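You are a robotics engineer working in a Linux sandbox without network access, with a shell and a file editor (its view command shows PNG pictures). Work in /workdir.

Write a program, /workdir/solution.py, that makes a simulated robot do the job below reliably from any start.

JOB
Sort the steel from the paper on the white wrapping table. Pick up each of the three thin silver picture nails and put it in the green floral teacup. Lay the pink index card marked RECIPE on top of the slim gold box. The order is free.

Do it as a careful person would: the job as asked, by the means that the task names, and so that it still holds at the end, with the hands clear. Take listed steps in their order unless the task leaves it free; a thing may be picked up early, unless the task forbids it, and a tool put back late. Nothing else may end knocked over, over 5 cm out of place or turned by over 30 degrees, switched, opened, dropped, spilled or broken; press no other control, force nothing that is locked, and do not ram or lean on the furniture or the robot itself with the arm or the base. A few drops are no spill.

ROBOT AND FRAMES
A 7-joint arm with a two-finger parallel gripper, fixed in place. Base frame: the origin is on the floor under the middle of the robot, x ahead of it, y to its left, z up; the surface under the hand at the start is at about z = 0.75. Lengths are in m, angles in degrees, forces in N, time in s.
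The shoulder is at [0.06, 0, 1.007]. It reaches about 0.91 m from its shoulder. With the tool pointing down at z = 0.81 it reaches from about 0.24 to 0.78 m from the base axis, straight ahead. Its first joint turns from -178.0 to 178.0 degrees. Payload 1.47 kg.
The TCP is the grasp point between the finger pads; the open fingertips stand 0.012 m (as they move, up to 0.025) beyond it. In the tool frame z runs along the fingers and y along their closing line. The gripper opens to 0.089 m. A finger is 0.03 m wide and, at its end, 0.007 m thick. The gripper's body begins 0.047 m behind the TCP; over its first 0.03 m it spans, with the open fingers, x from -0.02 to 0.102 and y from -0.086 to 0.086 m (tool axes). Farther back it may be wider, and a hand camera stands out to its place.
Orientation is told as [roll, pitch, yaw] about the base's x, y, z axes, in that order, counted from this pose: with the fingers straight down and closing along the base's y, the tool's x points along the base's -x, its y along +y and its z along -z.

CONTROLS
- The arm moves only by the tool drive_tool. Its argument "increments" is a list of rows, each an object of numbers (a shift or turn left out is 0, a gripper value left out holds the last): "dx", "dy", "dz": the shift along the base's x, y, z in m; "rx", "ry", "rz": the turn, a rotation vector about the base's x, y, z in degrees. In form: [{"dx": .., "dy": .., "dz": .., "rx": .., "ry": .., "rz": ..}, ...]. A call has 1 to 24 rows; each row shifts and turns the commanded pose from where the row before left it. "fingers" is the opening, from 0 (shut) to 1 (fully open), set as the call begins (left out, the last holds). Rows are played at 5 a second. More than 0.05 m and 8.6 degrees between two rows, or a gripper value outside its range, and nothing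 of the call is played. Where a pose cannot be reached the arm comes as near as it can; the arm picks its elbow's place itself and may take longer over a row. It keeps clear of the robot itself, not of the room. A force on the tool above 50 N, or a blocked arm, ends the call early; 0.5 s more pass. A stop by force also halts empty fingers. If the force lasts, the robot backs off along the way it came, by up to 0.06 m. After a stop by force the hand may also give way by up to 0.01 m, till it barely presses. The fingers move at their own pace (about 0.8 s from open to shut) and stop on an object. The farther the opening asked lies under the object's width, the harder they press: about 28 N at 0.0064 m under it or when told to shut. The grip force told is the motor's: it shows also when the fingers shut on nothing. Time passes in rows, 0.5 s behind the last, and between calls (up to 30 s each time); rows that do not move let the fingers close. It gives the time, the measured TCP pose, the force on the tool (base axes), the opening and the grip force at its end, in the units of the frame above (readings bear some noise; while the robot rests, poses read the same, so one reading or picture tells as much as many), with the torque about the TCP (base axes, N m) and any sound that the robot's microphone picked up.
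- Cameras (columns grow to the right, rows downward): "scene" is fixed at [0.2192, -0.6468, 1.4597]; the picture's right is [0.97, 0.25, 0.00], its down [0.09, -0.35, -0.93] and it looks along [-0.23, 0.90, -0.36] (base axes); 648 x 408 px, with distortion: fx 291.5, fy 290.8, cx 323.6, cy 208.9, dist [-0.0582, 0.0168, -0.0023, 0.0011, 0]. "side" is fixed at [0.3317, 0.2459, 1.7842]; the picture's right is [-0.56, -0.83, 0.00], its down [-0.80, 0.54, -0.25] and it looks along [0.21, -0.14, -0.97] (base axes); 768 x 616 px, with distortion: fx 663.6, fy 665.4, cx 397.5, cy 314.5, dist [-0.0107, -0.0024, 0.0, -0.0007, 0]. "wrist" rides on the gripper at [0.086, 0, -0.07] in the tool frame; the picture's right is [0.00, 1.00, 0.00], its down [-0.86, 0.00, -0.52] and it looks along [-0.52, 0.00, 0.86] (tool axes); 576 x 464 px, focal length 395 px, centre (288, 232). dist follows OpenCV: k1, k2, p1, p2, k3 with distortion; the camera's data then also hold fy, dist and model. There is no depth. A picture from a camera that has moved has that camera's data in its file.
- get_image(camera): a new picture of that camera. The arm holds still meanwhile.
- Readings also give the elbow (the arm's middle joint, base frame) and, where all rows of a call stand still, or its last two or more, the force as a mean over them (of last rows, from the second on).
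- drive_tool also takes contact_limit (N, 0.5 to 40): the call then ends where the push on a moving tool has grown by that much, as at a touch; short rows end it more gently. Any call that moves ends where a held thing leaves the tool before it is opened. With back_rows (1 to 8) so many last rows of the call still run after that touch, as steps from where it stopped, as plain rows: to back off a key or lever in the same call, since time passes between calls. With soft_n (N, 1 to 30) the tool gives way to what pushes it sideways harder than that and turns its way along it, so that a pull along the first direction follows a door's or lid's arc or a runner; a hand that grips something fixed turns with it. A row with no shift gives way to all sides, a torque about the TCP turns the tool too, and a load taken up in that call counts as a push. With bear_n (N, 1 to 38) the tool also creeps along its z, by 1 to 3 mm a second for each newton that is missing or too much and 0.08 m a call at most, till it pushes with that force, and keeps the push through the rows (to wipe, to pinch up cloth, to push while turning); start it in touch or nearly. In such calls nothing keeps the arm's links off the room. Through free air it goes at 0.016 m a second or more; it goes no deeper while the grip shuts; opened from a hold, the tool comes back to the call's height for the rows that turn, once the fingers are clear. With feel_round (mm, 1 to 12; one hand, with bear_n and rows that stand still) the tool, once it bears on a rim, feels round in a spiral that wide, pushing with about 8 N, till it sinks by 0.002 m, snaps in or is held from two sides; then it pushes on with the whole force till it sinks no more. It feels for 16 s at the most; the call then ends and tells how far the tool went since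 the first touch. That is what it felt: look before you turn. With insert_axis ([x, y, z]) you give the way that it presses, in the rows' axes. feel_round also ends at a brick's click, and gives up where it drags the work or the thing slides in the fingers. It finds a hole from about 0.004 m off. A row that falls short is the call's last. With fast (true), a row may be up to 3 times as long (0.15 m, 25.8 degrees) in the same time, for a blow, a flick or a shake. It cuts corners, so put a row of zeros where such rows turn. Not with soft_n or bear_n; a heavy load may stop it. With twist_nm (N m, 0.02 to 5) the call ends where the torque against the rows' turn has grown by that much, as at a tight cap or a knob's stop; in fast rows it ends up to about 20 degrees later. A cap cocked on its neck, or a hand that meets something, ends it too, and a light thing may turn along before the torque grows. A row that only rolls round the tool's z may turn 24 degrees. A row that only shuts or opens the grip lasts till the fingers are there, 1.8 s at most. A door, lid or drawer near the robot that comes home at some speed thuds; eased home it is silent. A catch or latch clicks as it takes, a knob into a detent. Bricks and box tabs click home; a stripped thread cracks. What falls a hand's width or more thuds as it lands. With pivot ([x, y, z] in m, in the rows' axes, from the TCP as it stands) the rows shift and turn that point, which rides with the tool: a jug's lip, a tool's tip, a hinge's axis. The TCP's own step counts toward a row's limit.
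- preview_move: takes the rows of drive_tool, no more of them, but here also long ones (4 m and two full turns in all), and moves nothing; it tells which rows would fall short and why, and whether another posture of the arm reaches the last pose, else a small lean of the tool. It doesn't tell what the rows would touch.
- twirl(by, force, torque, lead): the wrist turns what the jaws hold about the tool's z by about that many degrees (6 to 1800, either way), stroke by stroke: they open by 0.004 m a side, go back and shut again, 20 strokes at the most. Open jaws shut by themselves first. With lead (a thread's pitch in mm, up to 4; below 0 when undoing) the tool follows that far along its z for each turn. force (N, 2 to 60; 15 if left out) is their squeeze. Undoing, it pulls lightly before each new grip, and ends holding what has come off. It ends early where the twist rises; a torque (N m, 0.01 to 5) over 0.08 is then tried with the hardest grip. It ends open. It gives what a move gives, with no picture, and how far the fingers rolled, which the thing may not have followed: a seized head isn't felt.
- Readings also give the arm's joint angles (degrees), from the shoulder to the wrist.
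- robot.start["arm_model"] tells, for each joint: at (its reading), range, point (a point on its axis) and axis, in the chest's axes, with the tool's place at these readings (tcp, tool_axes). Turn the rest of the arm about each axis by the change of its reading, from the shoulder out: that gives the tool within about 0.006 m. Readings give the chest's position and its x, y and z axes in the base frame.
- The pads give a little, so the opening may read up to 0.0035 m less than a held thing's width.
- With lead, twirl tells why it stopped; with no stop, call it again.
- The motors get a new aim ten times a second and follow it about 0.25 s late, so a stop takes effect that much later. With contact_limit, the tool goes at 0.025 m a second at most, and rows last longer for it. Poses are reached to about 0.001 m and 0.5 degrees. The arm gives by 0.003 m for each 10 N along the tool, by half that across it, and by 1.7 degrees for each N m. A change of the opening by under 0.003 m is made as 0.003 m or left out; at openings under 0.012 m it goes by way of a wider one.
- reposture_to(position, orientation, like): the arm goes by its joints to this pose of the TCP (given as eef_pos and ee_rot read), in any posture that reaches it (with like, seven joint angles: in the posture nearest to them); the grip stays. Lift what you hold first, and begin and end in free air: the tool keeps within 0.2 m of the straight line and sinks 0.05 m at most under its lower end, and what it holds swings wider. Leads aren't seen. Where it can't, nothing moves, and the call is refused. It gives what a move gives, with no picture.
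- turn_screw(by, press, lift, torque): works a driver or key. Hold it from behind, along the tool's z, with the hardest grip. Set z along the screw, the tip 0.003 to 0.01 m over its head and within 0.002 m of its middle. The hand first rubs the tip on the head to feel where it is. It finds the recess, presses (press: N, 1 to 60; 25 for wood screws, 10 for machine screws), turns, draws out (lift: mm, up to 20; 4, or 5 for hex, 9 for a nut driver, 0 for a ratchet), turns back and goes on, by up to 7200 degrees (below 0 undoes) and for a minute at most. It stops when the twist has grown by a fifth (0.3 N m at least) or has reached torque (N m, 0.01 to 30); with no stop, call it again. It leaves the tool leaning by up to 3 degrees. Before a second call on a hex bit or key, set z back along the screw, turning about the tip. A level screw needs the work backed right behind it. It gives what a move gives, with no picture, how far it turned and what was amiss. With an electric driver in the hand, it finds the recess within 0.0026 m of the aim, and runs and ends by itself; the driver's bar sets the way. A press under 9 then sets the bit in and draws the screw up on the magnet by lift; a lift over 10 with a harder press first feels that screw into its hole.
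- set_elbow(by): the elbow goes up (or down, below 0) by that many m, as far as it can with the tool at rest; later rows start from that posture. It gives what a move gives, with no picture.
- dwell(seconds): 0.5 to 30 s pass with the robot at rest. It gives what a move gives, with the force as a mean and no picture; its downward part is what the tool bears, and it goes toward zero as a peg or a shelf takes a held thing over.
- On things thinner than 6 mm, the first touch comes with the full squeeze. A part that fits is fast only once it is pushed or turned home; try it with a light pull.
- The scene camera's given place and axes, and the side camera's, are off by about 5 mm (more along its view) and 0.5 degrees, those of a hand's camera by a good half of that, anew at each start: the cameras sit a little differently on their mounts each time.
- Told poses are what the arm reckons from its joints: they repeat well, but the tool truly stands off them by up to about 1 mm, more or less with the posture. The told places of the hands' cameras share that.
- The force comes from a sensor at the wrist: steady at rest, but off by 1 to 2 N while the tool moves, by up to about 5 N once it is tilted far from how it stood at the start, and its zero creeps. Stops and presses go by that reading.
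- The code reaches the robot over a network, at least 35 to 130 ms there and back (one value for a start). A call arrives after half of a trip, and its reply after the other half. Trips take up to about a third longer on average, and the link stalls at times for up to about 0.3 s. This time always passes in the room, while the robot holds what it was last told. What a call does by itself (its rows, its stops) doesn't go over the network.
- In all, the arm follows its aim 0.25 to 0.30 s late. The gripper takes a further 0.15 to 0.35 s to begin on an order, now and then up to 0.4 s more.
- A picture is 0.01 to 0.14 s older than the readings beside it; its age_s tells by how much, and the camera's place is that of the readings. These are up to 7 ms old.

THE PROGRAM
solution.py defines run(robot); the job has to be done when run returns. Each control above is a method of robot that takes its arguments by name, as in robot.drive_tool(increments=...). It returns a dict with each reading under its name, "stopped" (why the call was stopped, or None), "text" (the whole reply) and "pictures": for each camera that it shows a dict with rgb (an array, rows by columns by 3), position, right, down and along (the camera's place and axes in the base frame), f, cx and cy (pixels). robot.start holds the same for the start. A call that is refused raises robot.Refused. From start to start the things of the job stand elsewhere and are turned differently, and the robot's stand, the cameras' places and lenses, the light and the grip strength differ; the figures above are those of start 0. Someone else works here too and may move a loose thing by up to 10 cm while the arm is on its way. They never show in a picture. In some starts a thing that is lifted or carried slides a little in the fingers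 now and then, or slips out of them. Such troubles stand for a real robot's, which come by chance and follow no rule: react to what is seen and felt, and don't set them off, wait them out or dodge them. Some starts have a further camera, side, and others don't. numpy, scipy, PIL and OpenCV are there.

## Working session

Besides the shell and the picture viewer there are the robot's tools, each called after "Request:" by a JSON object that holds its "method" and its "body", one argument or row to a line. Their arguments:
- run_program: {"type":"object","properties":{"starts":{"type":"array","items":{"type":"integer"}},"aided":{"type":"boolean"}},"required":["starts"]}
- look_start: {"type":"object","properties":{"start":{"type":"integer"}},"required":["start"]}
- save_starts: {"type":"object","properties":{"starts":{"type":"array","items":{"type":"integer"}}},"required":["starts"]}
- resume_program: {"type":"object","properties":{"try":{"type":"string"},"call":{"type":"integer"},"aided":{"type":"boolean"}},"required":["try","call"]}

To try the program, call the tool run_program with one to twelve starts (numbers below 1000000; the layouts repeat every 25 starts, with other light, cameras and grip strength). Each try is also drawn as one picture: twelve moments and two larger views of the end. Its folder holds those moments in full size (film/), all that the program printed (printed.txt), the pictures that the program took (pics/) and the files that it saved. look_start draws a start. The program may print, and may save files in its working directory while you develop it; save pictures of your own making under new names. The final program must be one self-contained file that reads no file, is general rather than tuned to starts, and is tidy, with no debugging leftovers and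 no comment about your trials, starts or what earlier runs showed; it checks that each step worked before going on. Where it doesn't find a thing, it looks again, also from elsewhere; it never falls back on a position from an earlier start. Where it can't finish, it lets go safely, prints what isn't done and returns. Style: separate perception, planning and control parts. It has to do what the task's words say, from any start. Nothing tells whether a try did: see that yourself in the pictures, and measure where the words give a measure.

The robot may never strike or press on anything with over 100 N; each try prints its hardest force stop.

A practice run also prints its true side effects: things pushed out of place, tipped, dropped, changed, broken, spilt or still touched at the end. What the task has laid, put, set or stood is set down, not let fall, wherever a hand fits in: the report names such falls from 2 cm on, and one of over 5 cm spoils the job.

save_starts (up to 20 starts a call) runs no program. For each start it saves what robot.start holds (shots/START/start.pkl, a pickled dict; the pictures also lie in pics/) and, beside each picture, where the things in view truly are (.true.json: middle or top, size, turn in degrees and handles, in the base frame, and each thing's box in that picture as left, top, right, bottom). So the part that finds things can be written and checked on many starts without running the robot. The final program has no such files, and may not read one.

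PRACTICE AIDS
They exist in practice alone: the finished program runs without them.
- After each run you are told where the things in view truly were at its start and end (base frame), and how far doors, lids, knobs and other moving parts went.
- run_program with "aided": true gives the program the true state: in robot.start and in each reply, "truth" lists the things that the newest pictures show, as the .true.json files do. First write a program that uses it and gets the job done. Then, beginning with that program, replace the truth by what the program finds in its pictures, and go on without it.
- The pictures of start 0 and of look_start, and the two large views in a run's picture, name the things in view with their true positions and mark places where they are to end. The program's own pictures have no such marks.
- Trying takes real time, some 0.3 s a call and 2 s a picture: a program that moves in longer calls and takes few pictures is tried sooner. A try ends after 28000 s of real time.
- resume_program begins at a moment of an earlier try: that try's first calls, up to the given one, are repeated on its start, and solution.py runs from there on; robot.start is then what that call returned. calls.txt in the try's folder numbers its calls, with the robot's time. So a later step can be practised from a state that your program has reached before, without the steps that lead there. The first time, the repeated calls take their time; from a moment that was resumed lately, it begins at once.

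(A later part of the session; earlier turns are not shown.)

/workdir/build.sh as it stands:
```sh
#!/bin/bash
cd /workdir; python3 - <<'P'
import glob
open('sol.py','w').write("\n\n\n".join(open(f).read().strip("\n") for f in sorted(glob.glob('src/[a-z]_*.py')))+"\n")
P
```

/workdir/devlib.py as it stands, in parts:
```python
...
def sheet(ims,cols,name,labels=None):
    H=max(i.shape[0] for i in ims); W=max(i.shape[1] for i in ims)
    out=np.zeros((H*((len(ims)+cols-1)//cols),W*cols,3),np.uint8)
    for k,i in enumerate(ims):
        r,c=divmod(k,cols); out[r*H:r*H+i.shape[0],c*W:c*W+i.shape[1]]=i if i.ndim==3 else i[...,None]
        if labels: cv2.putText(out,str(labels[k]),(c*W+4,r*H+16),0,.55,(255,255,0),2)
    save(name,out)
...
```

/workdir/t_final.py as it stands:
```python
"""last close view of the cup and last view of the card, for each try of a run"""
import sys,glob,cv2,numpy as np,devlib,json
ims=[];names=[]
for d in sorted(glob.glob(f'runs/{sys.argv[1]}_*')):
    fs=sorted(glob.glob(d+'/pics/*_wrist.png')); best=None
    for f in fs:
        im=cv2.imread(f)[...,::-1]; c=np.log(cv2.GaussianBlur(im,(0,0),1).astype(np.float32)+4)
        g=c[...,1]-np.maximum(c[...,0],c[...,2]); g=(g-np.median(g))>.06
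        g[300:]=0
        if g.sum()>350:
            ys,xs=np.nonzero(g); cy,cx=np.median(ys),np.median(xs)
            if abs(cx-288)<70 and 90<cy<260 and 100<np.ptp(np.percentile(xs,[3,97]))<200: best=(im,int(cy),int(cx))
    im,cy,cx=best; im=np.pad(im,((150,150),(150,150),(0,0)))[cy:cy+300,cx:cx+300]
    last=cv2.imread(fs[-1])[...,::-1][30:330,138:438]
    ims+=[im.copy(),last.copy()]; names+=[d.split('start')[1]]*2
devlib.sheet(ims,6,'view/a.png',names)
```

```bash
cd /workdir && python3 - <<'P'
import cv2,devlib
ims=[cv2.imread(f'runs/037_start486/pics/{n}_wrist.png')[...,::-1].copy() for n in ('022','025')]
devlib.sheet(ims,2,'view/a.png',['022','025'])
P
grep -l "did not land" runs/*/printed.txt | head -20; grep -n "def crowding" -A16 sol.py; grep -n "def alike" -A6 sol.py; cat src/e_table.py
```

```text
runs/012_start109/printed.txt
runs/015_start132/printed.txt
runs/016_start140/printed.txt
runs/016_start143/printed.txt
runs/018_start161/printed.txt
runs/020_start2011/printed.txt
runs/021_start3011/printed.txt
runs/028_start256/printed.txt
runs/031_start313/printed.txt
runs/032_start344/printed.txt
runs/034_start444/printed.txt
runs/037_start486/printed.txt
709:def crowding(table, pose, opening, with_cup=True):
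710-    """A cost for how near the fingers and the rest of the hand come to other things."""
711-    room = table.clearance(in_room(pose, hand_hull(opening)), with_cup)
712-    return 70 * np.clip(0.008 - room[:16].min(), 0, 0.03) + 30 * np.clip(0.02 - room[16:].min(), 0, 0.06)
713-
714-
715-def ranked(options):
716-    return [option for _, option in sorted(options, key=lambda pair: pair[0])]
717-
718-
719-def sweep(start, goal, step, turn=7.5):
720-    """Evenly spaced poses after a start up to a goal, on an arc about the shoulder."""
721-    ends = [np.r_[distance(pose, SHOULDER), azimuth(pose), pose[2], wrist_turn(pose), pose[4:]]
722-            for pose in (start, goal)]
723-    for count in itertools.count(1):
724-        polar = np.linspace(*ends, count + 1)
725-        poses = np.c_[SHOULDER + polar[:, :1] * unit(polar[:, 1]), polar[:, 2],
739:def alike(pose, other):
740-    """Whether two poses are the same but for the robot's own play."""
741-    step = increments([pose, other])[0]
742-    return np.linalg.norm(step[:3]) < 0.005 and np.linalg.norm(step[3:]) < 4
743-
744-
745-def headroom(pose, table, hull, margin):


def bare_layer(photo):
    """The open table top, with the card on it: the main stretch that has its colour."""
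    red, blue, light = photo.tints(1.2)
    broad_red, broad_blue, broad_light = (
        cv2.medianBlur(np.uint8(np.clip(layer * scale + 128, 0, 255)), 9) / scale - 128 / scale
        for layer, scale in ((red, 250), (blue, 250), (light, 60)))
    plain = ((np.abs(red) < 0.2) & (np.abs(broad_red) < 0.08) & (broad_blue > -0.2) & (broad_blue < 0.1)
             & (broad_light > -0.9))
    plain = np.uint8(plain) | cv2.dilate(np.uint8(pink_layer(photo)), disc(4))
    labels, _ = ndimage.label(plain & photo.clear)
    nearness = np.indices(labels.shape)[0].ravel() ** 2.0
    stretch = labels == 1 + np.argmax(np.bincount(labels.ravel(), nearness, minlength=2)[1:])
    holes, _ = ndimage.label(~stretch)
    speck = photo.pixels_across(0.018) ** 2
    return np.float32(stretch | (np.bincount(holes.ravel()) < speck)[holes])


def floor_layer(photo):
    """The orange-brown of the floor, which the flat tags on the table share."""
    red, blue, _ = photo.tints(1.2)
    return cv2.morphologyEx(np.float32((red > 0.12) & (blue < -0.25)), cv2.MORPH_OPEN, disc(5))


def cream_layer(photo):
    """Cream paper: yellower than the table top, and brighter than a warm shadow."""
    _, blue, light = photo.tints(2.5)
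    return np.float32(opened((blue < -0.055) & (light > -0.17), 8))


def bulky_layer(photo, bare):
    """Large things. Their tops may be as white as the table, so each fills its convex hull."""
    low = np.max([floor_layer(photo), gold_layer(photo), opened(pink_layer(photo), 10)], axis=0)
    things = np.uint8((bare < 0.5) | (photo.tints(0.6)[0] > 0.2))
    things &= photo.clear & (cv2.dilate(low, disc(9)) < 0.5)
    labels, count = ndimage.label(cv2.dilate(things, disc(int(photo.pixels_across(0.01)))))
    hulls = np.zeros_like(bare)
    for label in range(1, count + 1):
        hull = cv2.convexHull(cv2.findNonZero(things & (labels == label)))
        if cv2.contourArea(hull) > photo.pixels_across(0.13) ** 2:
            cv2.fillConvexPoly(hulls, hull, 1)
    return hulls


def find_edge(photos):
    """The table's near edge to the left of the robot; its yaw points into the table."""
    grid = Grid((0.05, 0.3), (0.4, 0.66), 0.002)
    points, marks = grid.points(), []
    for photo in photos:
        bare = (photo.read(bare_layer(photo), points, TABLE_Z) > 0.5)
        seen = photo.sees(points, TABLE_Z)
        windows = np.lib.stride_tricks.sliding_window_view(np.where(seen, bare, 2), 24, axis=0)
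        steps = np.argwhere((windows == np.repeat([0, 1], 12)).all(axis=-1))
        marks.extend(grid.place(steps + [11.5, 0]))
    if len(marks) < 30:
        return None
    x, y = np.array(marks).T
    slope = stats.theilslopes(x, y)[0]
    middle = np.array([np.median(x - slope * (y - y.mean())), y.mean()])
    return Item(middle, -np.degrees(np.arctan(slope)), np.ptp(y), len(marks))


def signed_distance(mask):
    inside, outside = (cv2.distanceTransform(np.uint8(m), cv2.DIST_L2, 5) for m in (mask, ~mask))
    return np.clip(np.where(mask, 0.5 - inside, outside - 0.5) * ROOM.cell, -1, 1)


def clearance_over(distances, height, points):
    return np.maximum(ROOM.read(distances, points[..., :2], 1.0), points[..., 2] - TABLE_Z - height)


class TableMap:
    """How far each spot is from the things on the table: flat and tall ones, cup and card.

    A spot that no picture shows, or that the card hides, stays as on the earlier map.
    A spot that was never seen counts as tall; one that is tall on every map is surely so.
    """

    def __init__(self, photos, edge, cup, box, card, earlier=None):
        self.edge, self.cup = edge, earlier and earlier.cup
        self.set_card(card)
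        points = ROOM.points()
        on_top = self.inset(points) > 0.012
        hidden = (self.to_card < 0.008) & (earlier is not None)
        known, bare, bulky, near_cup = (np.zeros(ROOM.shape, bool) for _ in range(4))
        for photo in photos:
            in_view = photo.sees(points, TABLE_Z) & on_top & ~hidden
            seen = in_view & ~behind_cup(photo, cup, points, 0.012)
            top = bare_layer(photo)
            layers = top, floor_layer(photo), cream_layer(photo), bulky_layer(photo, top)
            plain, brown, cream, large = (photo.read(layer, points, TABLE_Z) > 0.5 for layer in layers)
            known |= seen
            near_cup |= in_view & ~seen
            bare |= seen & plain & ~cream & ~large
            bulky |= seen & (large | opened(~plain & ~brown, 2))
        self.unseen = on_top & ~known & ~near_cup
        if earlier:
            bare |= ~known & (earlier.to_flat > 0)
            bulky |= ~known & earlier.tall
            self.unseen &= earlier.unseen
        flat = opened(on_top & ~bare & (bulky | ~near_cup), 1)
        off_box = slab_distance(points, box, BOX_SIZE) > 0.015 if box else on_top
        labels, _ = ndimage.label(closed(opened(bulky & off_box, 2), 6))
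        self.tall = closed(np.isin(labels, labels[opened(bulky & off_box, 10)]) & (labels > 0), 10) & off_box
        tall = self.tall | (signed_distance(opened(self.unseen, 10)) < -0.02)
        self.to_flat, self.to_tall = signed_distance(flat | tall), signed_distance(tall)
        self.to_surely_tall = np.maximum(self.to_tall, earlier.to_surely_tall if earlier else -1)
        self.to_cup = np.ones(ROOM.shape)
        if cup or self.cup:
            self.set_cup(cup or self.cup)

    def set_card(self, card):
        self.to_card = slab_distance(ROOM.points(), card, CARD_SIZE) if card else np.ones(ROOM.shape)

    def set_cup(self, cup):
        if cup.yaw is None and self.cup and distance(cup.xy, self.cup.xy) < 0.008:
            cup = cup._replace(yaw=self.cup.yaw)
        self.cup = cup
        offset = ROOM.points() - cup.xy
        if cup.yaw is None:
            self.to_cup = np.linalg.norm(offset, axis=-1) - CUP_HANDLE_REACH
        else:
            along = np.clip(offset @ unit(cup.yaw), 0, CUP_HANDLE_REACH - 0.005)
            to_handle = np.linalg.norm(offset - along[..., None] * unit(cup.yaw), axis=-1) - 0.006
            self.to_cup = np.minimum(np.linalg.norm(offset, axis=-1) - CUP_RADIUS - 0.002, to_handle)

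    def inset(self, xy):
        return inset(xy, self.edge)

    def cup_clearance(self, points):
        return clearance_over(self.to_cup, CUP_HEIGHT, points)

    def clearance(self, points, with_cup=True):
        """How far points of the room are from the nearest thing."""
        room = np.minimum(clearance_over(self.to_flat, FLAT_HEIGHT, points),
                          clearance_over(self.to_tall, TALL_HEIGHT, points))
        return np.minimum(room, self.cup_clearance(points)) if with_cup else room
```

View /workdir/view/a.png

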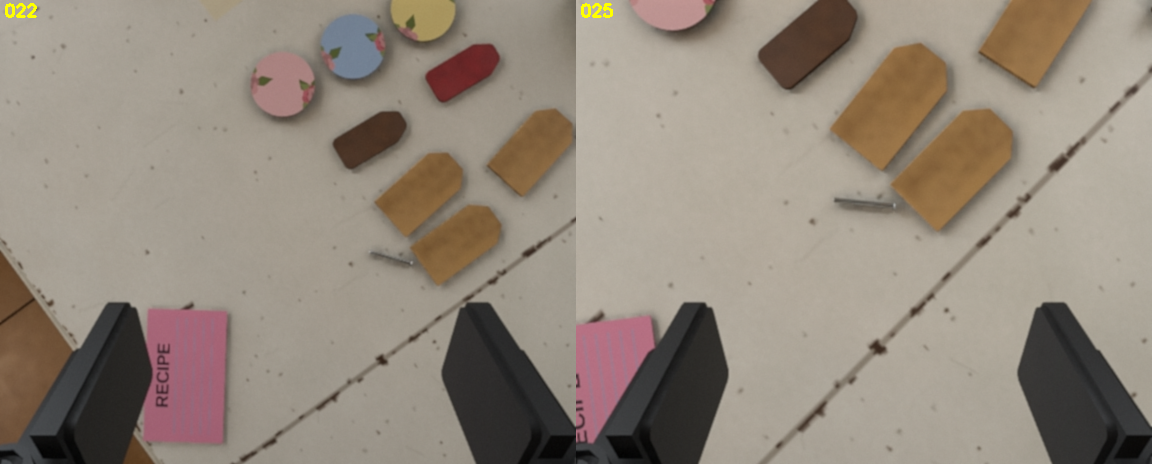

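```bash
cd /workdir && ./build.sh && python3 lint.py && cp sol.py solution.py && cp sol.py final_v4.py && grep -n "open(\|truth\|pickle\|import " solution.py
```

```text
lines 1673 over110 0
[]
10:import contextlib
11:import itertools
12:from collections import namedtuple
14:import cv2
15:import numpy as np
16:from scipy import ndimage, optimize, stats
17:from scipy.spatial.transform import Rotation
```

Request:
{"method": "run_program", "body": {
  "starts": [6000,6001,6002,6003,6004,6005,6006,6007,6008,6009,6010,6011]
}}

```text
start 6000: the program ran to its end; ended at 224 s after 140 calls; force stops 0; side effects: none; picture: runs/038_start6000/film.png
truly, at the start (base frame, m): picture nail middle [0.532, 0.297, 0.752], turned -114.0 degrees; floral teacup middle [0.345, 0.11, 0.778], turned -52.0 degrees; picture nail middle [0.687, 0.055, 0.752], turned 42.0 degrees; picture nail middle [0.446, 0.286, 0.752], turned -47.0 degrees; index card middle [0.319, 0.294, 0.751], turned -75.0 degrees; slim gold box middle [0.795, 0.043, 0.758], turned -54.0 degrees; ballpoint pen middle [0.75, -0.085, 0.833], turned -52.0 degrees; pack of paper napkins middle [0.762, -0.251, 0.889], turned -115.0 degrees
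truly, at the end (base frame, m): picture nail middle [0.339, 0.121, 0.765], turned -160.0 degrees; floral teacup middle [0.345, 0.11, 0.778], turned -52.0 degrees; picture nail middle [0.339, 0.12, 0.759], turned 15.0 degrees; picture nail middle [0.337, 0.111, 0.781], turned -89.0 degrees; index card middle [0.793, 0.059, 0.767], turned -53.0 degrees; slim gold box middle [0.795, 0.043, 0.758], turned -54.0 degrees; ballpoint pen middle [0.75, -0.085, 0.833], turned -52.0 degrees; invoice middle [0.76, -0.125, 0.75], its own corners [[0.815, -0.017, 0.75], [0.677, -0.036, 0.75], [0.705, -0.234, 0.75], [0.843, -0.215, 0.75]], 100% lying open; pack of paper napkins middle [0.762, -0.251, 0.889], turned -115.0 degrees; sleeve of brass eyelets middle [0.79, 0.295, 0.756], turned 180.0 degrees; ballpoint pen middle [1.01, -0.02, 0.756], turned -20.0 degrees; sleeve of brass eyelets middle [0.79, 0.325, 0.756], turned 180.0 degrees; large gift box lid middle [0.795, -0.315, 0.812], turned -126.0 degrees; small gift box lid middle [0.77, -0.338, 0.872], turned -112.0 degrees; medium gift box lid middle [0.762, -0.335, 0.849], turned -114.0 degrees; small gift box middle [0.77, -0.338, 0.866], turned -112.0 degrees
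truly, parts that move: eyelet press ram slides from 0 (shut) to 42 (open) mm: -0 at the start, -0 to -0 on the way, -0 at the end; eyelet press lever turns from 0 (shut) to 62 (open) degrees: -0 at the start, -0 to -0 on the way, -0 at the end
Done: the nails are in the cup and the card lies on the gold box.

start 6001: the program ran to its end; ended at 201 s after 129 calls; force stops 0; side effects: none; picture: runs/038_start6001/film.png
truly, at the start (base frame, m): picture nail middle [0.593, 0.199, 0.752], turned 41.0 degrees; floral teacup middle [0.337, 0.028, 0.778], turned 103.0 degrees; picture nail middle [0.392, 0.202, 0.752], turned -86.0 degrees; picture nail middle [0.764, 0.208, 0.752], turned -32.0 degrees; index card middle [0.355, 0.497, 0.751], turned 71.0 degrees; slim gold box middle [0.795, 0.043, 0.758], turned -54.0 degrees; wooden gift tag middle [0.6, 0.35, 0.752], turned -90.0 degrees; wooden gift tag middle [0.6, 0.41, 0.752], turned -84.0 degrees; leather key fob middle [0.59, 0.48, 0.752], turned -95.0 degrees
truly, at the end (base frame, m): picture nail middle [0.337, 0.017, 0.765], turned -4.0 degrees; floral teacup middle [0.337, 0.028, 0.778], turned 103.0 degrees; picture nail middle [0.339, 0.017, 0.759], turned 173.0 degrees; picture nail middle [0.33, 0.021, 0.782], turned 9.0 degrees; index card middle [0.792, 0.06, 0.767], turned -53.0 degrees; slim gold box middle [0.795, 0.043, 0.758], turned -54.0 degrees; ballpoint pen middle [0.751, -0.084, 0.833], turned -52.0 degrees; invoice middle [0.76, -0.125, 0.75], its own corners [[0.815, -0.016, 0.75], [0.677, -0.036, 0.75], [0.705, -0.234, 0.75], [0.843, -0.214, 0.75]], 100% lying open; pack of paper napkins middle [0.762, -0.251, 0.889], turned -115.0 degrees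; sleeve of brass eyelets middle [0.79, 0.295, 0.756], turned 180.0 degrees; ballpoint pen middle [1.01, -0.02, 0.756], turned -20.0 degrees; sleeve of brass eyelets middle [0.79, 0.325, 0.756], turned 180.0 degrees; large gift box lid middle [0.795, -0.315, 0.812], turned -126.0 degrees; small gift box lid middle [0.77, -0.338, 0.872], turned -112.0 degrees; medium gift box lid middle [0.762, -0.335, 0.849], turned -114.0 degrees; small gift box middle [0.77, -0.338, 0.866], turned -112.0 degrees
truly, parts that move: eyelet press ram slides from 0 (shut) to 42 (open) mm: -0 at the start, -0 to -0 on the way, -0 at the end; eyelet press lever turns from 0 (shut) to 62 (open) degrees: -0 at the start, -0 to -0 on the way, -0 at the end
Done: the nails are in the cup and the card lies on the gold box.

start 6002: the program ran to its end; ended at 199 s after 129 calls; force stops 0; side effects: none; picture: runs/038_start6002/film.png
truly, at the start (base frame, m): picture nail middle [0.382, 0.267, 0.752], turned 128.0 degrees; floral teacup middle [0.364, 0.163, 0.778], turned -165.0 degrees; picture nail middle [0.265, 0.277, 0.752], turned -117.0 degrees; picture nail middle [0.485, 0.198, 0.752], turned 146.0 degrees; index card middle [0.305, 0.546, 0.751], turned 141.0 degrees; slim gold box middle [0.745, 0.143, 0.758], turned -54.0 degrees; ballpoint pen middle [0.701, 0.016, 0.833], turned -52.0 degrees
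truly, at the end (base frame, m): picture nail middle [0.374, 0.163, 0.765], turned 27.0 degrees; floral teacup middle [0.364, 0.163, 0.778], turned -165.0 degrees; picture nail middle [0.374, 0.165, 0.759], turned -154.0 degrees; picture nail middle [0.38, 0.159, 0.781], turned 120.0 degrees; index card middle [0.742, 0.159, 0.767], turned 126.0 degrees; slim gold box middle [0.745, 0.143, 0.758], turned -54.0 degrees; ballpoint pen middle [0.701, 0.016, 0.833], turned -52.0 degrees; invoice middle [0.71, -0.025, 0.75], its own corners [[0.765, 0.083, 0.75], [0.627, 0.064, 0.75], [0.655, -0.134, 0.75], [0.793, -0.115, 0.75]], 100% lying open; pack of paper napkins middle [0.712, -0.151, 0.889], turned -115.0 degrees; sleeve of brass eyelets middle [0.74, 0.395, 0.756], turned 180.0 degrees; ballpoint pen middle [0.96, 0.08, 0.756], turned -20.0 degrees; sleeve of brass eyelets middle [0.74, 0.425, 0.756], turned 180.0 degrees; large gift box lid middle [0.745, -0.215, 0.812], turned -126.0 degrees; small gift box lid middle [0.72, -0.238, 0.872], turned -112.0 degrees; medium gift box lid middle [0.712, -0.235, 0.849], turned -114.0 degrees; small gift box middle [0.72, -0.238, 0.866], turned -112.0 degrees
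truly, parts that move: eyelet press ram slides from 0 (shut) to 42 (open) mm: -0 at the start, -0 to -0 on the way, -0 at the end; eyelet press lever turns from 0 (shut) to 62 (open) degrees: -0 at the start, -0 to -0 on the way, -0 at the end
Done: the nails are in the cup and the card lies on the gold box.

start 6003: the program ran to its end; ended at 201 s after 128 calls; force stops 0; side effects: none; picture: runs/038_start6003/film.png
truly, at the start (base frame, m): picture nail middle [0.566, 0.207, 0.752], turned 73.0 degrees; floral teacup middle [0.264, 0.224, 0.778], turned -91.0 degrees; picture nail middle [0.476, 0.182, 0.752], turned -122.0 degrees; picture nail middle [0.464, 0.347, 0.752], turned 2.0 degrees; index card middle [0.352, 0.397, 0.751], turned 103.0 degrees; slim gold box middle [0.745, 0.193, 0.758], turned -54.0 degrees; wooden gift tag middle [0.55, 0.5, 0.752], turned -90.0 degrees; wooden gift tag middle [0.55, 0.56, 0.752], turned -84.0 degrees; leather key fob middle [0.54, 0.63, 0.752], turned -95.0 degrees; wooden gift tag middle [0.66, 0.53, 0.752], turned -78.0 degrees
truly, at the end (base frame, m): picture nail middle [0.264, 0.236, 0.765], turned 53.0 degrees; floral teacup middle [0.264, 0.224, 0.778], turned -91.0 degrees; picture nail middle [0.261, 0.238, 0.76], turned -110.0 degrees; picture nail middle [0.261, 0.246, 0.782], turned 133.0 degrees; index card middle [0.743, 0.209, 0.767], turned 126.0 degrees; slim gold box middle [0.745, 0.193, 0.758], turned -54.0 degrees; ballpoint pen middle [0.701, 0.066, 0.833], turned -52.0 degrees; invoice middle [0.71, 0.025, 0.75], its own corners [[0.765, 0.134, 0.75], [0.627, 0.114, 0.75], [0.655, -0.084, 0.75], [0.793, -0.064, 0.75]], 100% lying open; pack of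 paper napkins middle [0.712, -0.101, 0.889], turned -115.0 degrees; sleeve of brass eyelets middle [0.74, 0.445, 0.756], turned 180.0 degrees; ballpoint pen middle [0.96, 0.13, 0.756], turned -20.0 degrees; sleeve of brass eyelets middle [0.74, 0.475, 0.756], turned 180.0 degrees; large gift box lid middle [0.745, -0.165, 0.812], turned -126.0 degrees; small gift box lid middle [0.72, -0.188, 0.872], turned -112.0 degrees; medium gift box lid middle [0.712, -0.185, 0.849], turned -114.0 degrees; small gift box middle [0.72, -0.188, 0.866], turned -112.0 degrees
truly, parts that move: eyelet press ram slides from 0 (shut) to 42 (open) mm: -0 at the start, -0 to -0 on the way, -0 at the end; eyelet press lever turns from 0 (shut) to 62 (open) degrees: -0 at the start, -0 to -0 on the way, -0 at the end
Done: the nails are in the cup and the card lies on the gold box.

start 6004: the program ran to its end; ended at 203 s after 128 calls; force stops 0; side effects: none; picture: runs/038_start6004/film.png
truly, at the start (base frame, m): picture nail middle [0.479, 0.102, 0.752], turned 112.0 degrees; floral teacup middle [0.411, -0.032, 0.778], turned -152.0 degrees; picture nail middle [0.443, 0.362, 0.752], turned 132.0 degrees; picture nail middle [0.568, 0.116, 0.752], turned 123.0 degrees; index card middle [0.298, 0.261, 0.751], turned -175.0 degrees; slim gold box middle [0.795, -0.007, 0.758], turned -54.0 degrees; wooden gift tag middle [0.6, 0.3, 0.752], turned -90.0 degrees; wooden gift tag middle [0.6, 0.36, 0.752], turned -84.0 degrees
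truly, at the end (base frame, m): picture nail middle [0.422, -0.026, 0.765], turned 171.0 degrees; floral teacup middle [0.411, -0.032, 0.778], turned -152.0 degrees; picture nail middle [0.422, -0.025, 0.759], turned -7.0 degrees; picture nail middle [0.421, -0.034, 0.782], turned 86.0 degrees; index card middle [0.79, 0.011, 0.767], turned 127.0 degrees; slim gold box middle [0.795, -0.007, 0.758], turned -54.0 degrees; ballpoint pen middle [0.75, -0.135, 0.833], turned -52.0 degrees; invoice middle [0.76, -0.175, 0.75], its own corners [[0.815, -0.067, 0.75], [0.677, -0.086, 0.75], [0.705, -0.284, 0.75], [0.843, -0.265, 0.75]], 100% lying open; pack of paper napkins middle [0.762, -0.301, 0.889], turned -115.0 degrees; sleeve of brass eyelets middle [0.79, 0.245, 0.756], turned 180.0 degrees; ballpoint pen middle [1.01, -0.07, 0.756], turned -20.0 degrees; sleeve of brass eyelets middle [0.79, 0.275, 0.756], turned 180.0 degrees; large gift box lid middle [0.795, -0.365, 0.812], turned -126.0 degrees; small gift box lid middle [0.77, -0.388, 0.872], turned -112.0 degrees; medium gift box lid middle [0.762, -0.385, 0.849], turned -114.0 degrees; small gift box middle [0.77, -0.388, 0.866], turned -112.0 degrees
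truly, parts that move: eyelet press ram slides from 0 (shut) to 42 (open) mm: -0 at the start, -0 to -0 on the way, -0 at the end; eyelet press lever turns from 0 (shut) to 62 (open) degrees: -0 at the start, -0 to -0 on the way, -0 at the end
Done: the nails are in the cup and the card lies on the gold box.

start 6005: the program ran to its end; ended at 184 s after 120 calls; force stops 0; side effects: none; picture: runs/038_start6005/film.png
truly, at the start (base frame, m): picture nail middle [0.757, 0.147, 0.752], turned 162.0 degrees; floral teacup middle [0.405, 0.195, 0.778], turned -153.0 degrees; picture nail middle [0.3, 0.199, 0.752], turned 38.0 degrees; picture nail middle [0.582, 0.085, 0.752], turned -80.0 degrees; index card middle [0.282, 0.424, 0.751], turned -163.0 degrees; slim gold box middle [0.745, 0.043, 0.758], turned -54.0 degrees; ballpoint pen middle [0.7, -0.084, 0.833], turned -52.0 degrees; pack of paper napkins middle [0.712, -0.251, 0.889], turned -115.0 degrees; glue blister card middle [0.645, -0.402, 0.886], turned -116.0 degrees; small gift box lid middle [0.72, -0.338, 0.872], turned -112.0 degrees; medium gift box lid middle [0.712, -0.335, 0.849], turned -114.0 degrees; invoice middle [0.71, -0.125, 0.75], its own corners [[0.765, -0.017, 0.75], [0.627, -0.036, 0.75], [0.655, -0.234, 0.75], [0.793, -0.215, 0.75]], 100% lying open; small gift box middle [0.72, -0.338, 0.866], turned -112.0 degrees; medium gift box middle [0.712, -0.335, 0.841], turned -114.0 degrees; large gift box lid middle [0.745, -0.315, 0.812], turned -126.0 degrees
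truly, at the end (base frame, m): picture nail middle [0.414, 0.201, 0.765], turned 169.0 degrees; floral teacup middle [0.405, 0.195, 0.778], turned -153.0 degrees; picture nail middle [0.416, 0.204, 0.759], turned 14.0 degrees; picture nail middle [0.422, 0.194, 0.782], turned -66.0 degrees; index card middle [0.742, 0.059, 0.767], turned 126.0 degrees; slim gold box middle [0.745, 0.043, 0.758], turned -54.0 degrees; ballpoint pen middle [0.7, -0.084, 0.833], turned -52.0 degrees; invoice middle [0.71, -0.125, 0.75], its own corners [[0.765, -0.017, 0.75], [0.627, -0.036, 0.75], [0.655, -0.234, 0.75], [0.793, -0.215, 0.75]], 100% lying open; pack of paper napkins middle [0.712, -0.251, 0.889], turned -115.0 degrees; sleeve of brass eyelets middle [0.74, 0.295, 0.756], turned 180.0 degrees; ballpoint pen middle [0.96, -0.02, 0.756], turned -20.0 degrees; sleeve of brass eyelets middle [0.74, 0.325, 0.756], turned 180.0 degrees; large gift box lid middle [0.745, -0.315, 0.812], turned -126.0 degrees; small gift box lid middle [0.72, -0.338, 0.872], turned -112.0 degrees; medium gift box lid middle [0.712, -0.335, 0.849], turned -114.0 degrees; small gift box middle [0.72, -0.338, 0.866], turned -112.0 degrees
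truly, parts that move: eyelet press ram slides from 0 (shut) to 42 (open) mm: -0 at the start, -0 to -0 on the way, -0 at the end; eyelet press lever turns from 0 (shut) to 62 (open) degrees: -0 at the start, -0 to -0 on the way, -0 at the end
Done: the nails are in the cup and the card lies on the gold box.

start 6006: the program ran to its end; ended at 222 s after 137 calls; force stops 0; side effects: none; picture: runs/038_start6006/film.png
truly, at the start (base frame, m): picture nail middle [0.496, 0.247, 0.752], turned -155.0 degrees; floral teacup middle [0.39, 0.085, 0.778], turned 161.0 degrees; picture nail middle [0.416, 0.386, 0.752], turned -125.0 degrees; picture nail middle [0.581, 0.067, 0.752], turned -160.0 degrees; index card middle [0.297, 0.352, 0.751], turned -147.0 degrees; slim gold box middle [0.795, -0.007, 0.758], turned -54.0 degrees
truly, at the end (base frame, m): picture nail middle [0.4, 0.08, 0.765], turned -164.0 degrees; floral teacup middle [0.39, 0.085, 0.778], turned 161.0 degrees; picture nail middle [0.4, 0.08, 0.759], turned -161.0 degrees; picture nail middle [0.404, 0.073, 0.782], turned 100.0 degrees; index card middle [0.794, 0.007, 0.767], turned -54.0 degrees; slim gold box middle [0.795, -0.008, 0.758], turned -54.0 degrees; ballpoint pen middle [0.75, -0.135, 0.833], turned -52.0 degrees; invoice middle [0.76, -0.175, 0.75], its own corners [[0.815, -0.067, 0.75], [0.677, -0.086, 0.75], [0.705, -0.284, 0.75], [0.843, -0.265, 0.75]], 100% lying open; pack of paper napkins middle [0.762, -0.301, 0.889], turned -115.0 degrees; sleeve of brass eyelets middle [0.79, 0.245, 0.756], turned 180.0 degrees; ballpoint pen middle [1.01, -0.07, 0.756], turned -20.0 degrees; sleeve of brass eyelets middle [0.79, 0.275, 0.756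], turned 180.0 degrees; large gift box lid middle [0.795, -0.365, 0.812], turned -126.0 degrees; small gift box lid middle [0.77, -0.388, 0.872], turned -112.0 degrees; medium gift box lid middle [0.762, -0.385, 0.849], turned -114.0 degrees; small gift box middle [0.77, -0.388, 0.866], turned -112.0 degrees
truly, parts that move: eyelet press ram slides from 0 (shut) to 42 (open) mm: -0 at the start, -0 to -0 on the way, -0 at the end
Done: the nails are in the cup and the card lies on the gold box.

start 6007: the program ran to its end; ended at 234 s after 138 calls; force stops 0; side effects: none; picture: runs/038_start6007/film.png
truly, at the start (base frame, m): picture nail middle [0.514, 0.322, 0.752], turned -107.0 degrees; floral teacup middle [0.601, 0.099, 0.778], turned -157.0 degrees; picture nail middle [0.583, 0.01, 0.752], turned -49.0 degrees; picture nail middle [0.44, 0.107, 0.752], turned 141.0 degrees; index card middle [0.572, 0.217, 0.751], turned -4.0 degrees; slim gold box middle [0.795, -0.007, 0.758], turned -54.0 degrees; leather key fob middle [0.59, 0.43, 0.752], turned -95.0 degrees; wooden gift tag middle [0.6, 0.36, 0.752], turned -84.0 degrees; badge blank middle [0.55, 0.52, 0.753], turned 180.0 degrees; wooden gift tag middle [0.6, 0.3, 0.752], turned -90.0 degrees
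truly, at the end (base frame, m): picture nail middle [0.615, 0.102, 0.765], turned -165.0 degrees; floral teacup middle [0.601, 0.099, 0.778], turned -157.0 degrees; picture nail middle [0.614, 0.105, 0.76], turned 14.0 degrees; picture nail middle [0.619, 0.107, 0.783], turned -168.0 degrees; index card middle [0.79, 0.008, 0.767], turned -55.0 degrees; slim gold box middle [0.795, -0.007, 0.758], turned -54.0 degrees; ballpoint pen middle [0.75, -0.135, 0.833], turned -52.0 degrees; invoice middle [0.76, -0.175, 0.75], its own corners [[0.815, -0.067, 0.75], [0.677, -0.086, 0.75], [0.705, -0.284, 0.75], [0.843, -0.265, 0.75]], 100% lying open; pack of paper napkins middle [0.762, -0.301, 0.889], turned -115.0 degrees; sleeve of brass eyelets middle [0.79, 0.245, 0.756], turned 180.0 degrees; ballpoint pen middle [1.01, -0.07, 0.756], turned -20.0 degrees; sleeve of brass eyelets middle [0.79, 0.275, 0.756], turned 180.0 degrees; large gift box lid middle [0.795, -0.365, 0.812], turned -126.0 degrees; small gift box lid middle [0.77, -0.388, 0.872], turned -112.0 degrees; medium gift box lid middle [0.762, -0.385, 0.849], turned -114.0 degrees; small gift box middle [0.77, -0.388, 0.866], turned -112.0 degrees
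truly, parts that move: eyelet press ram slides from 0 (shut) to 42 (open) mm: -0 at the start, -0 to -0 on the way, -0 at the end; eyelet press lever turns from 0 (shut) to 62 (open) degrees: -0 at the start, -0 to -0 on the way, -0 at the end
Done: the nails are in the cup and the card lies on the gold box.

start 6008: the program ran to its end; ended at 218 s after 138 calls; force stops 0; side effects: none; picture: runs/038_start6008/film.png
truly, at the start (base frame, m): picture nail middle [0.417, 0.272, 0.752], turned 63.0 degrees; floral teacup middle [0.449, 0.023, 0.778], turned -84.0 degrees; picture nail middle [0.372, 0.109, 0.752], turned -55.0 degrees; picture nail middle [0.354, -0.016, 0.752], turned 158.0 degrees; index card middle [0.265, 0.313, 0.751], turned -146.0 degrees; slim gold box middle [0.745, -0.007, 0.758], turned -54.0 degrees; ballpoint pen middle [0.701, -0.134, 0.833], turned -52.0 degrees
truly, at the end (base frame, m): picture nail middle [0.446, 0.033, 0.765], turned 4.0 degrees; floral teacup middle [0.449, 0.023, 0.778], turned -84.0 degrees; picture nail middle [0.447, 0.034, 0.759], turned 2.0 degrees; picture nail middle [0.451, 0.027, 0.781], turned 100.0 degrees; index card middle [0.74, 0.008, 0.767], turned 126.0 degrees; slim gold box middle [0.745, -0.007, 0.758], turned -54.0 degrees; ballpoint pen middle [0.701, -0.134, 0.833], turned -52.0 degrees; invoice middle [0.71, -0.175, 0.75], its own corners [[0.765, -0.066, 0.75], [0.627, -0.086, 0.75], [0.655, -0.284, 0.75], [0.793, -0.264, 0.75]], 100% lying open; pack of paper napkins middle [0.712, -0.301, 0.889], turned -115.0 degrees; sleeve of brass eyelets middle [0.74, 0.245, 0.756], turned 180.0 degrees; ballpoint pen middle [0.96, -0.07, 0.756], turned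 -20.0 degrees; sleeve of brass eyelets middle [0.74, 0.275, 0.756], turned 180.0 degrees; large gift box lid middle [0.745, -0.365, 0.812], turned -126.0 degrees; small gift box lid middle [0.72, -0.388, 0.872], turned -112.0 degrees; medium gift box lid middle [0.712, -0.385, 0.849], turned -114.0 degrees; small gift box middle [0.72, -0.388, 0.866], turned -112.0 degrees
truly, parts that move: eyelet press ram slides from 0 (shut) to 42 (open) mm: -0 at the start, -0 to -0 on the way, -0 at the end; eyelet press lever turns from 0 (shut) to 62 (open) degrees: -0 at the start, -0 to -0 on the way, -0 at the end
Done: the nails are in the cup and the card lies on the gold box.

start 6009: the program ran to its end; ended at 229 s after 137 calls; force stops 0; side effects: none; picture: runs/038_start6009/film.png
truly, at the start (base frame, m): picture nail middle [0.465, 0.214, 0.752], turned -124.0 degrees; floral teacup middle [0.343, 0.274, 0.778], turned 72.0 degrees; picture nail middle [0.363, 0.059, 0.752], turned -121.0 degrees; picture nail middle [0.804, 0.174, 0.752], turned 119.0 degrees; index card middle [0.481, 0.42, 0.751], turned 93.0 degrees; slim gold box middle [0.795, 0.043, 0.758], turned -54.0 degrees; badge blank middle [0.55, 0.57, 0.753], turned 180.0 degrees
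truly, at the end (base frame, m): picture nail middle [0.341, 0.263, 0.764], turned -145.0 degrees; floral teacup middle [0.343, 0.274, 0.778], turned 72.0 degrees; picture nail middle [0.339, 0.266, 0.759], turned -138.0 degrees; picture nail middle [0.337, 0.259, 0.786], turned -128.0 degrees; index card middle [0.792, 0.058, 0.767], turned 126.0 degrees; slim gold box middle [0.795, 0.043, 0.758], turned -54.0 degrees; ballpoint pen middle [0.75, -0.085, 0.833], turned -52.0 degrees; invoice middle [0.76, -0.125, 0.75], its own corners [[0.815, -0.017, 0.75], [0.677, -0.036, 0.75], [0.705, -0.234, 0.75], [0.843, -0.215, 0.75]], 100% lying open; pack of paper napkins middle [0.762, -0.251, 0.889], turned -115.0 degrees; sleeve of brass eyelets middle [0.79, 0.295, 0.756], turned 180.0 degrees; ballpoint pen middle [1.01, -0.02, 0.756], turned -20.0 degrees; sleeve of brass eyelets middle [0.79, 0.325, 0.756], turned 180.0 degrees; large gift box lid middle [0.795, -0.315, 0.812], turned -126.0 degrees; small gift box lid middle [0.77, -0.338, 0.872], turned -112.0 degrees; medium gift box lid middle [0.762, -0.335, 0.849], turned -114.0 degrees; small gift box middle [0.77, -0.338, 0.866], turned -112.0 degrees
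truly, parts that move: eyelet press ram slides from 0 (shut) to 42 (open) mm: -0 at the start, -0 to -0 on the way, -0 at the end
Done: the nails are in the cup and the card lies on the gold box.

start 6010: the program ran to its end; ended at 216 s after 130 calls; force stops 0; side effects: none; picture: runs/038_start6010/film.png
truly, at the start (base frame, m): picture nail middle [0.451, 0.523, 0.752], turned -171.0 degrees; floral teacup middle [0.287, 0.137, 0.778], turned -16.0 degrees; picture nail middle [0.221, 0.356, 0.752], turned -63.0 degrees; picture nail middle [0.576, 0.35, 0.752], turned 154.0 degrees; index card middle [0.407, 0.432, 0.751], turned 176.0 degrees; slim gold box middle [0.745, 0.143, 0.758], turned -54.0 degrees
truly, at the end (base frame, m): picture nail middle [0.278, 0.142, 0.765], turned -144.0 degrees; floral teacup middle [0.287, 0.137, 0.778], turned -16.0 degrees; picture nail middle [0.277, 0.141, 0.76], turned -152.0 degrees; picture nail middle [0.273, 0.13, 0.781], turned 96.0 degrees; index card middle [0.743, 0.161, 0.767], turned 126.0 degrees; slim gold box middle [0.745, 0.143, 0.758], turned -54.0 degrees; ballpoint pen middle [0.701, 0.016, 0.833], turned -52.0 degrees; invoice middle [0.71, -0.025, 0.75], its own corners [[0.765, 0.083, 0.75], [0.627, 0.064, 0.75], [0.655, -0.134, 0.75], [0.793, -0.115, 0.75]], 100% lying open; pack of paper napkins middle [0.712, -0.151, 0.889], turned -115.0 degrees; sleeve of brass eyelets middle [0.74, 0.395, 0.756], turned 180.0 degrees; ballpoint pen middle [0.96, 0.08, 0.756], turned -20.0 degrees; sleeve of brass eyelets middle [0.74, 0.425, 0.756], turned 180.0 degrees; large gift box lid middle [0.745, -0.215, 0.812], turned -126.0 degrees; small gift box lid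 middle [0.72, -0.238, 0.872], turned -112.0 degrees; medium gift box lid middle [0.712, -0.235, 0.849], turned -114.0 degrees; small gift box middle [0.72, -0.238, 0.866], turned -112.0 degrees
truly, parts that move: eyelet press ram slides from 0 (shut) to 42 (open) mm: -0 at the start, -0 to -0 on the way, -0 at the end
Done: the nails are in the cup and the card lies on the gold box.

start 6011: the program ran to its end; ended at 250 s after 163 calls; force stops 0; side effects: none; picture: runs/038_start6011/film.png
truly, at the start (base frame, m): picture nail middle [0.694, 0.279, 0.752], turned -134.0 degrees; floral teacup middle [0.291, 0.111, 0.778], turned 50.0 degrees; picture nail middle [0.487, 0.426, 0.752], turned 129.0 degrees; picture nail middle [0.378, 0.153, 0.752], turned -92.0 degrees; index card middle [0.261, 0.449, 0.751], turned 52.0 degrees; slim gold box middle [0.745, 0.093, 0.758], turned -54.0 degrees
truly, at the end (base frame, m): picture nail middle [0.286, 0.103, 0.764], turned -166.0 degrees; floral teacup middle [0.291, 0.11, 0.778], turned 50.0 degrees; picture nail middle [0.269, 0.102, 0.766], turned -99.0 degrees; picture nail middle [0.283, 0.093, 0.781], turned 89.0 degrees; index card middle [0.74, 0.112, 0.767], turned -54.0 degrees; slim gold box middle [0.745, 0.093, 0.758], turned -54.0 degrees; ballpoint pen middle [0.701, -0.034, 0.833], turned -52.0 degrees; invoice middle [0.71, -0.075, 0.75], its own corners [[0.765, 0.033, 0.75], [0.627, 0.014, 0.75], [0.655, -0.184, 0.75], [0.793, -0.165, 0.75]], 100% lying open; pack of paper napkins middle [0.712, -0.201, 0.889], turned -115.0 degrees; sleeve of brass eyelets middle [0.74, 0.345, 0.756], turned 180.0 degrees; ballpoint pen middle [0.96, 0.03, 0.756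], turned -20.0 degrees; sleeve of brass eyelets middle [0.74, 0.375, 0.756], turned 180.0 degrees; large gift box lid middle [0.745, -0.265, 0.812], turned -126.0 degrees; small gift box lid middle [0.72, -0.288, 0.872], turned -112.0 degrees; medium gift box lid middle [0.712, -0.285, 0.849], turned -114.0 degrees; medium gift box middle [0.712, -0.285, 0.841], turned -114.0 degrees
truly, parts that move: eyelet press ram slides from 0 (shut) to 42 (open) mm: -0 at the start, -0 to -0 on the way, -0 at the end; eyelet press lever turns from 0 (shut) to 62 (open) degrees: -0 at the start, -0 to -0 on the way, -0 at the end
Setback: the fingers did not land on the bare table
Setback: the fingers did not land on the bare table
Done: the nails are in the cup and the card lies on the gold box.
```

```bash
cd /workdir && python3 t_final.py 038
```

```text
(no output)
```

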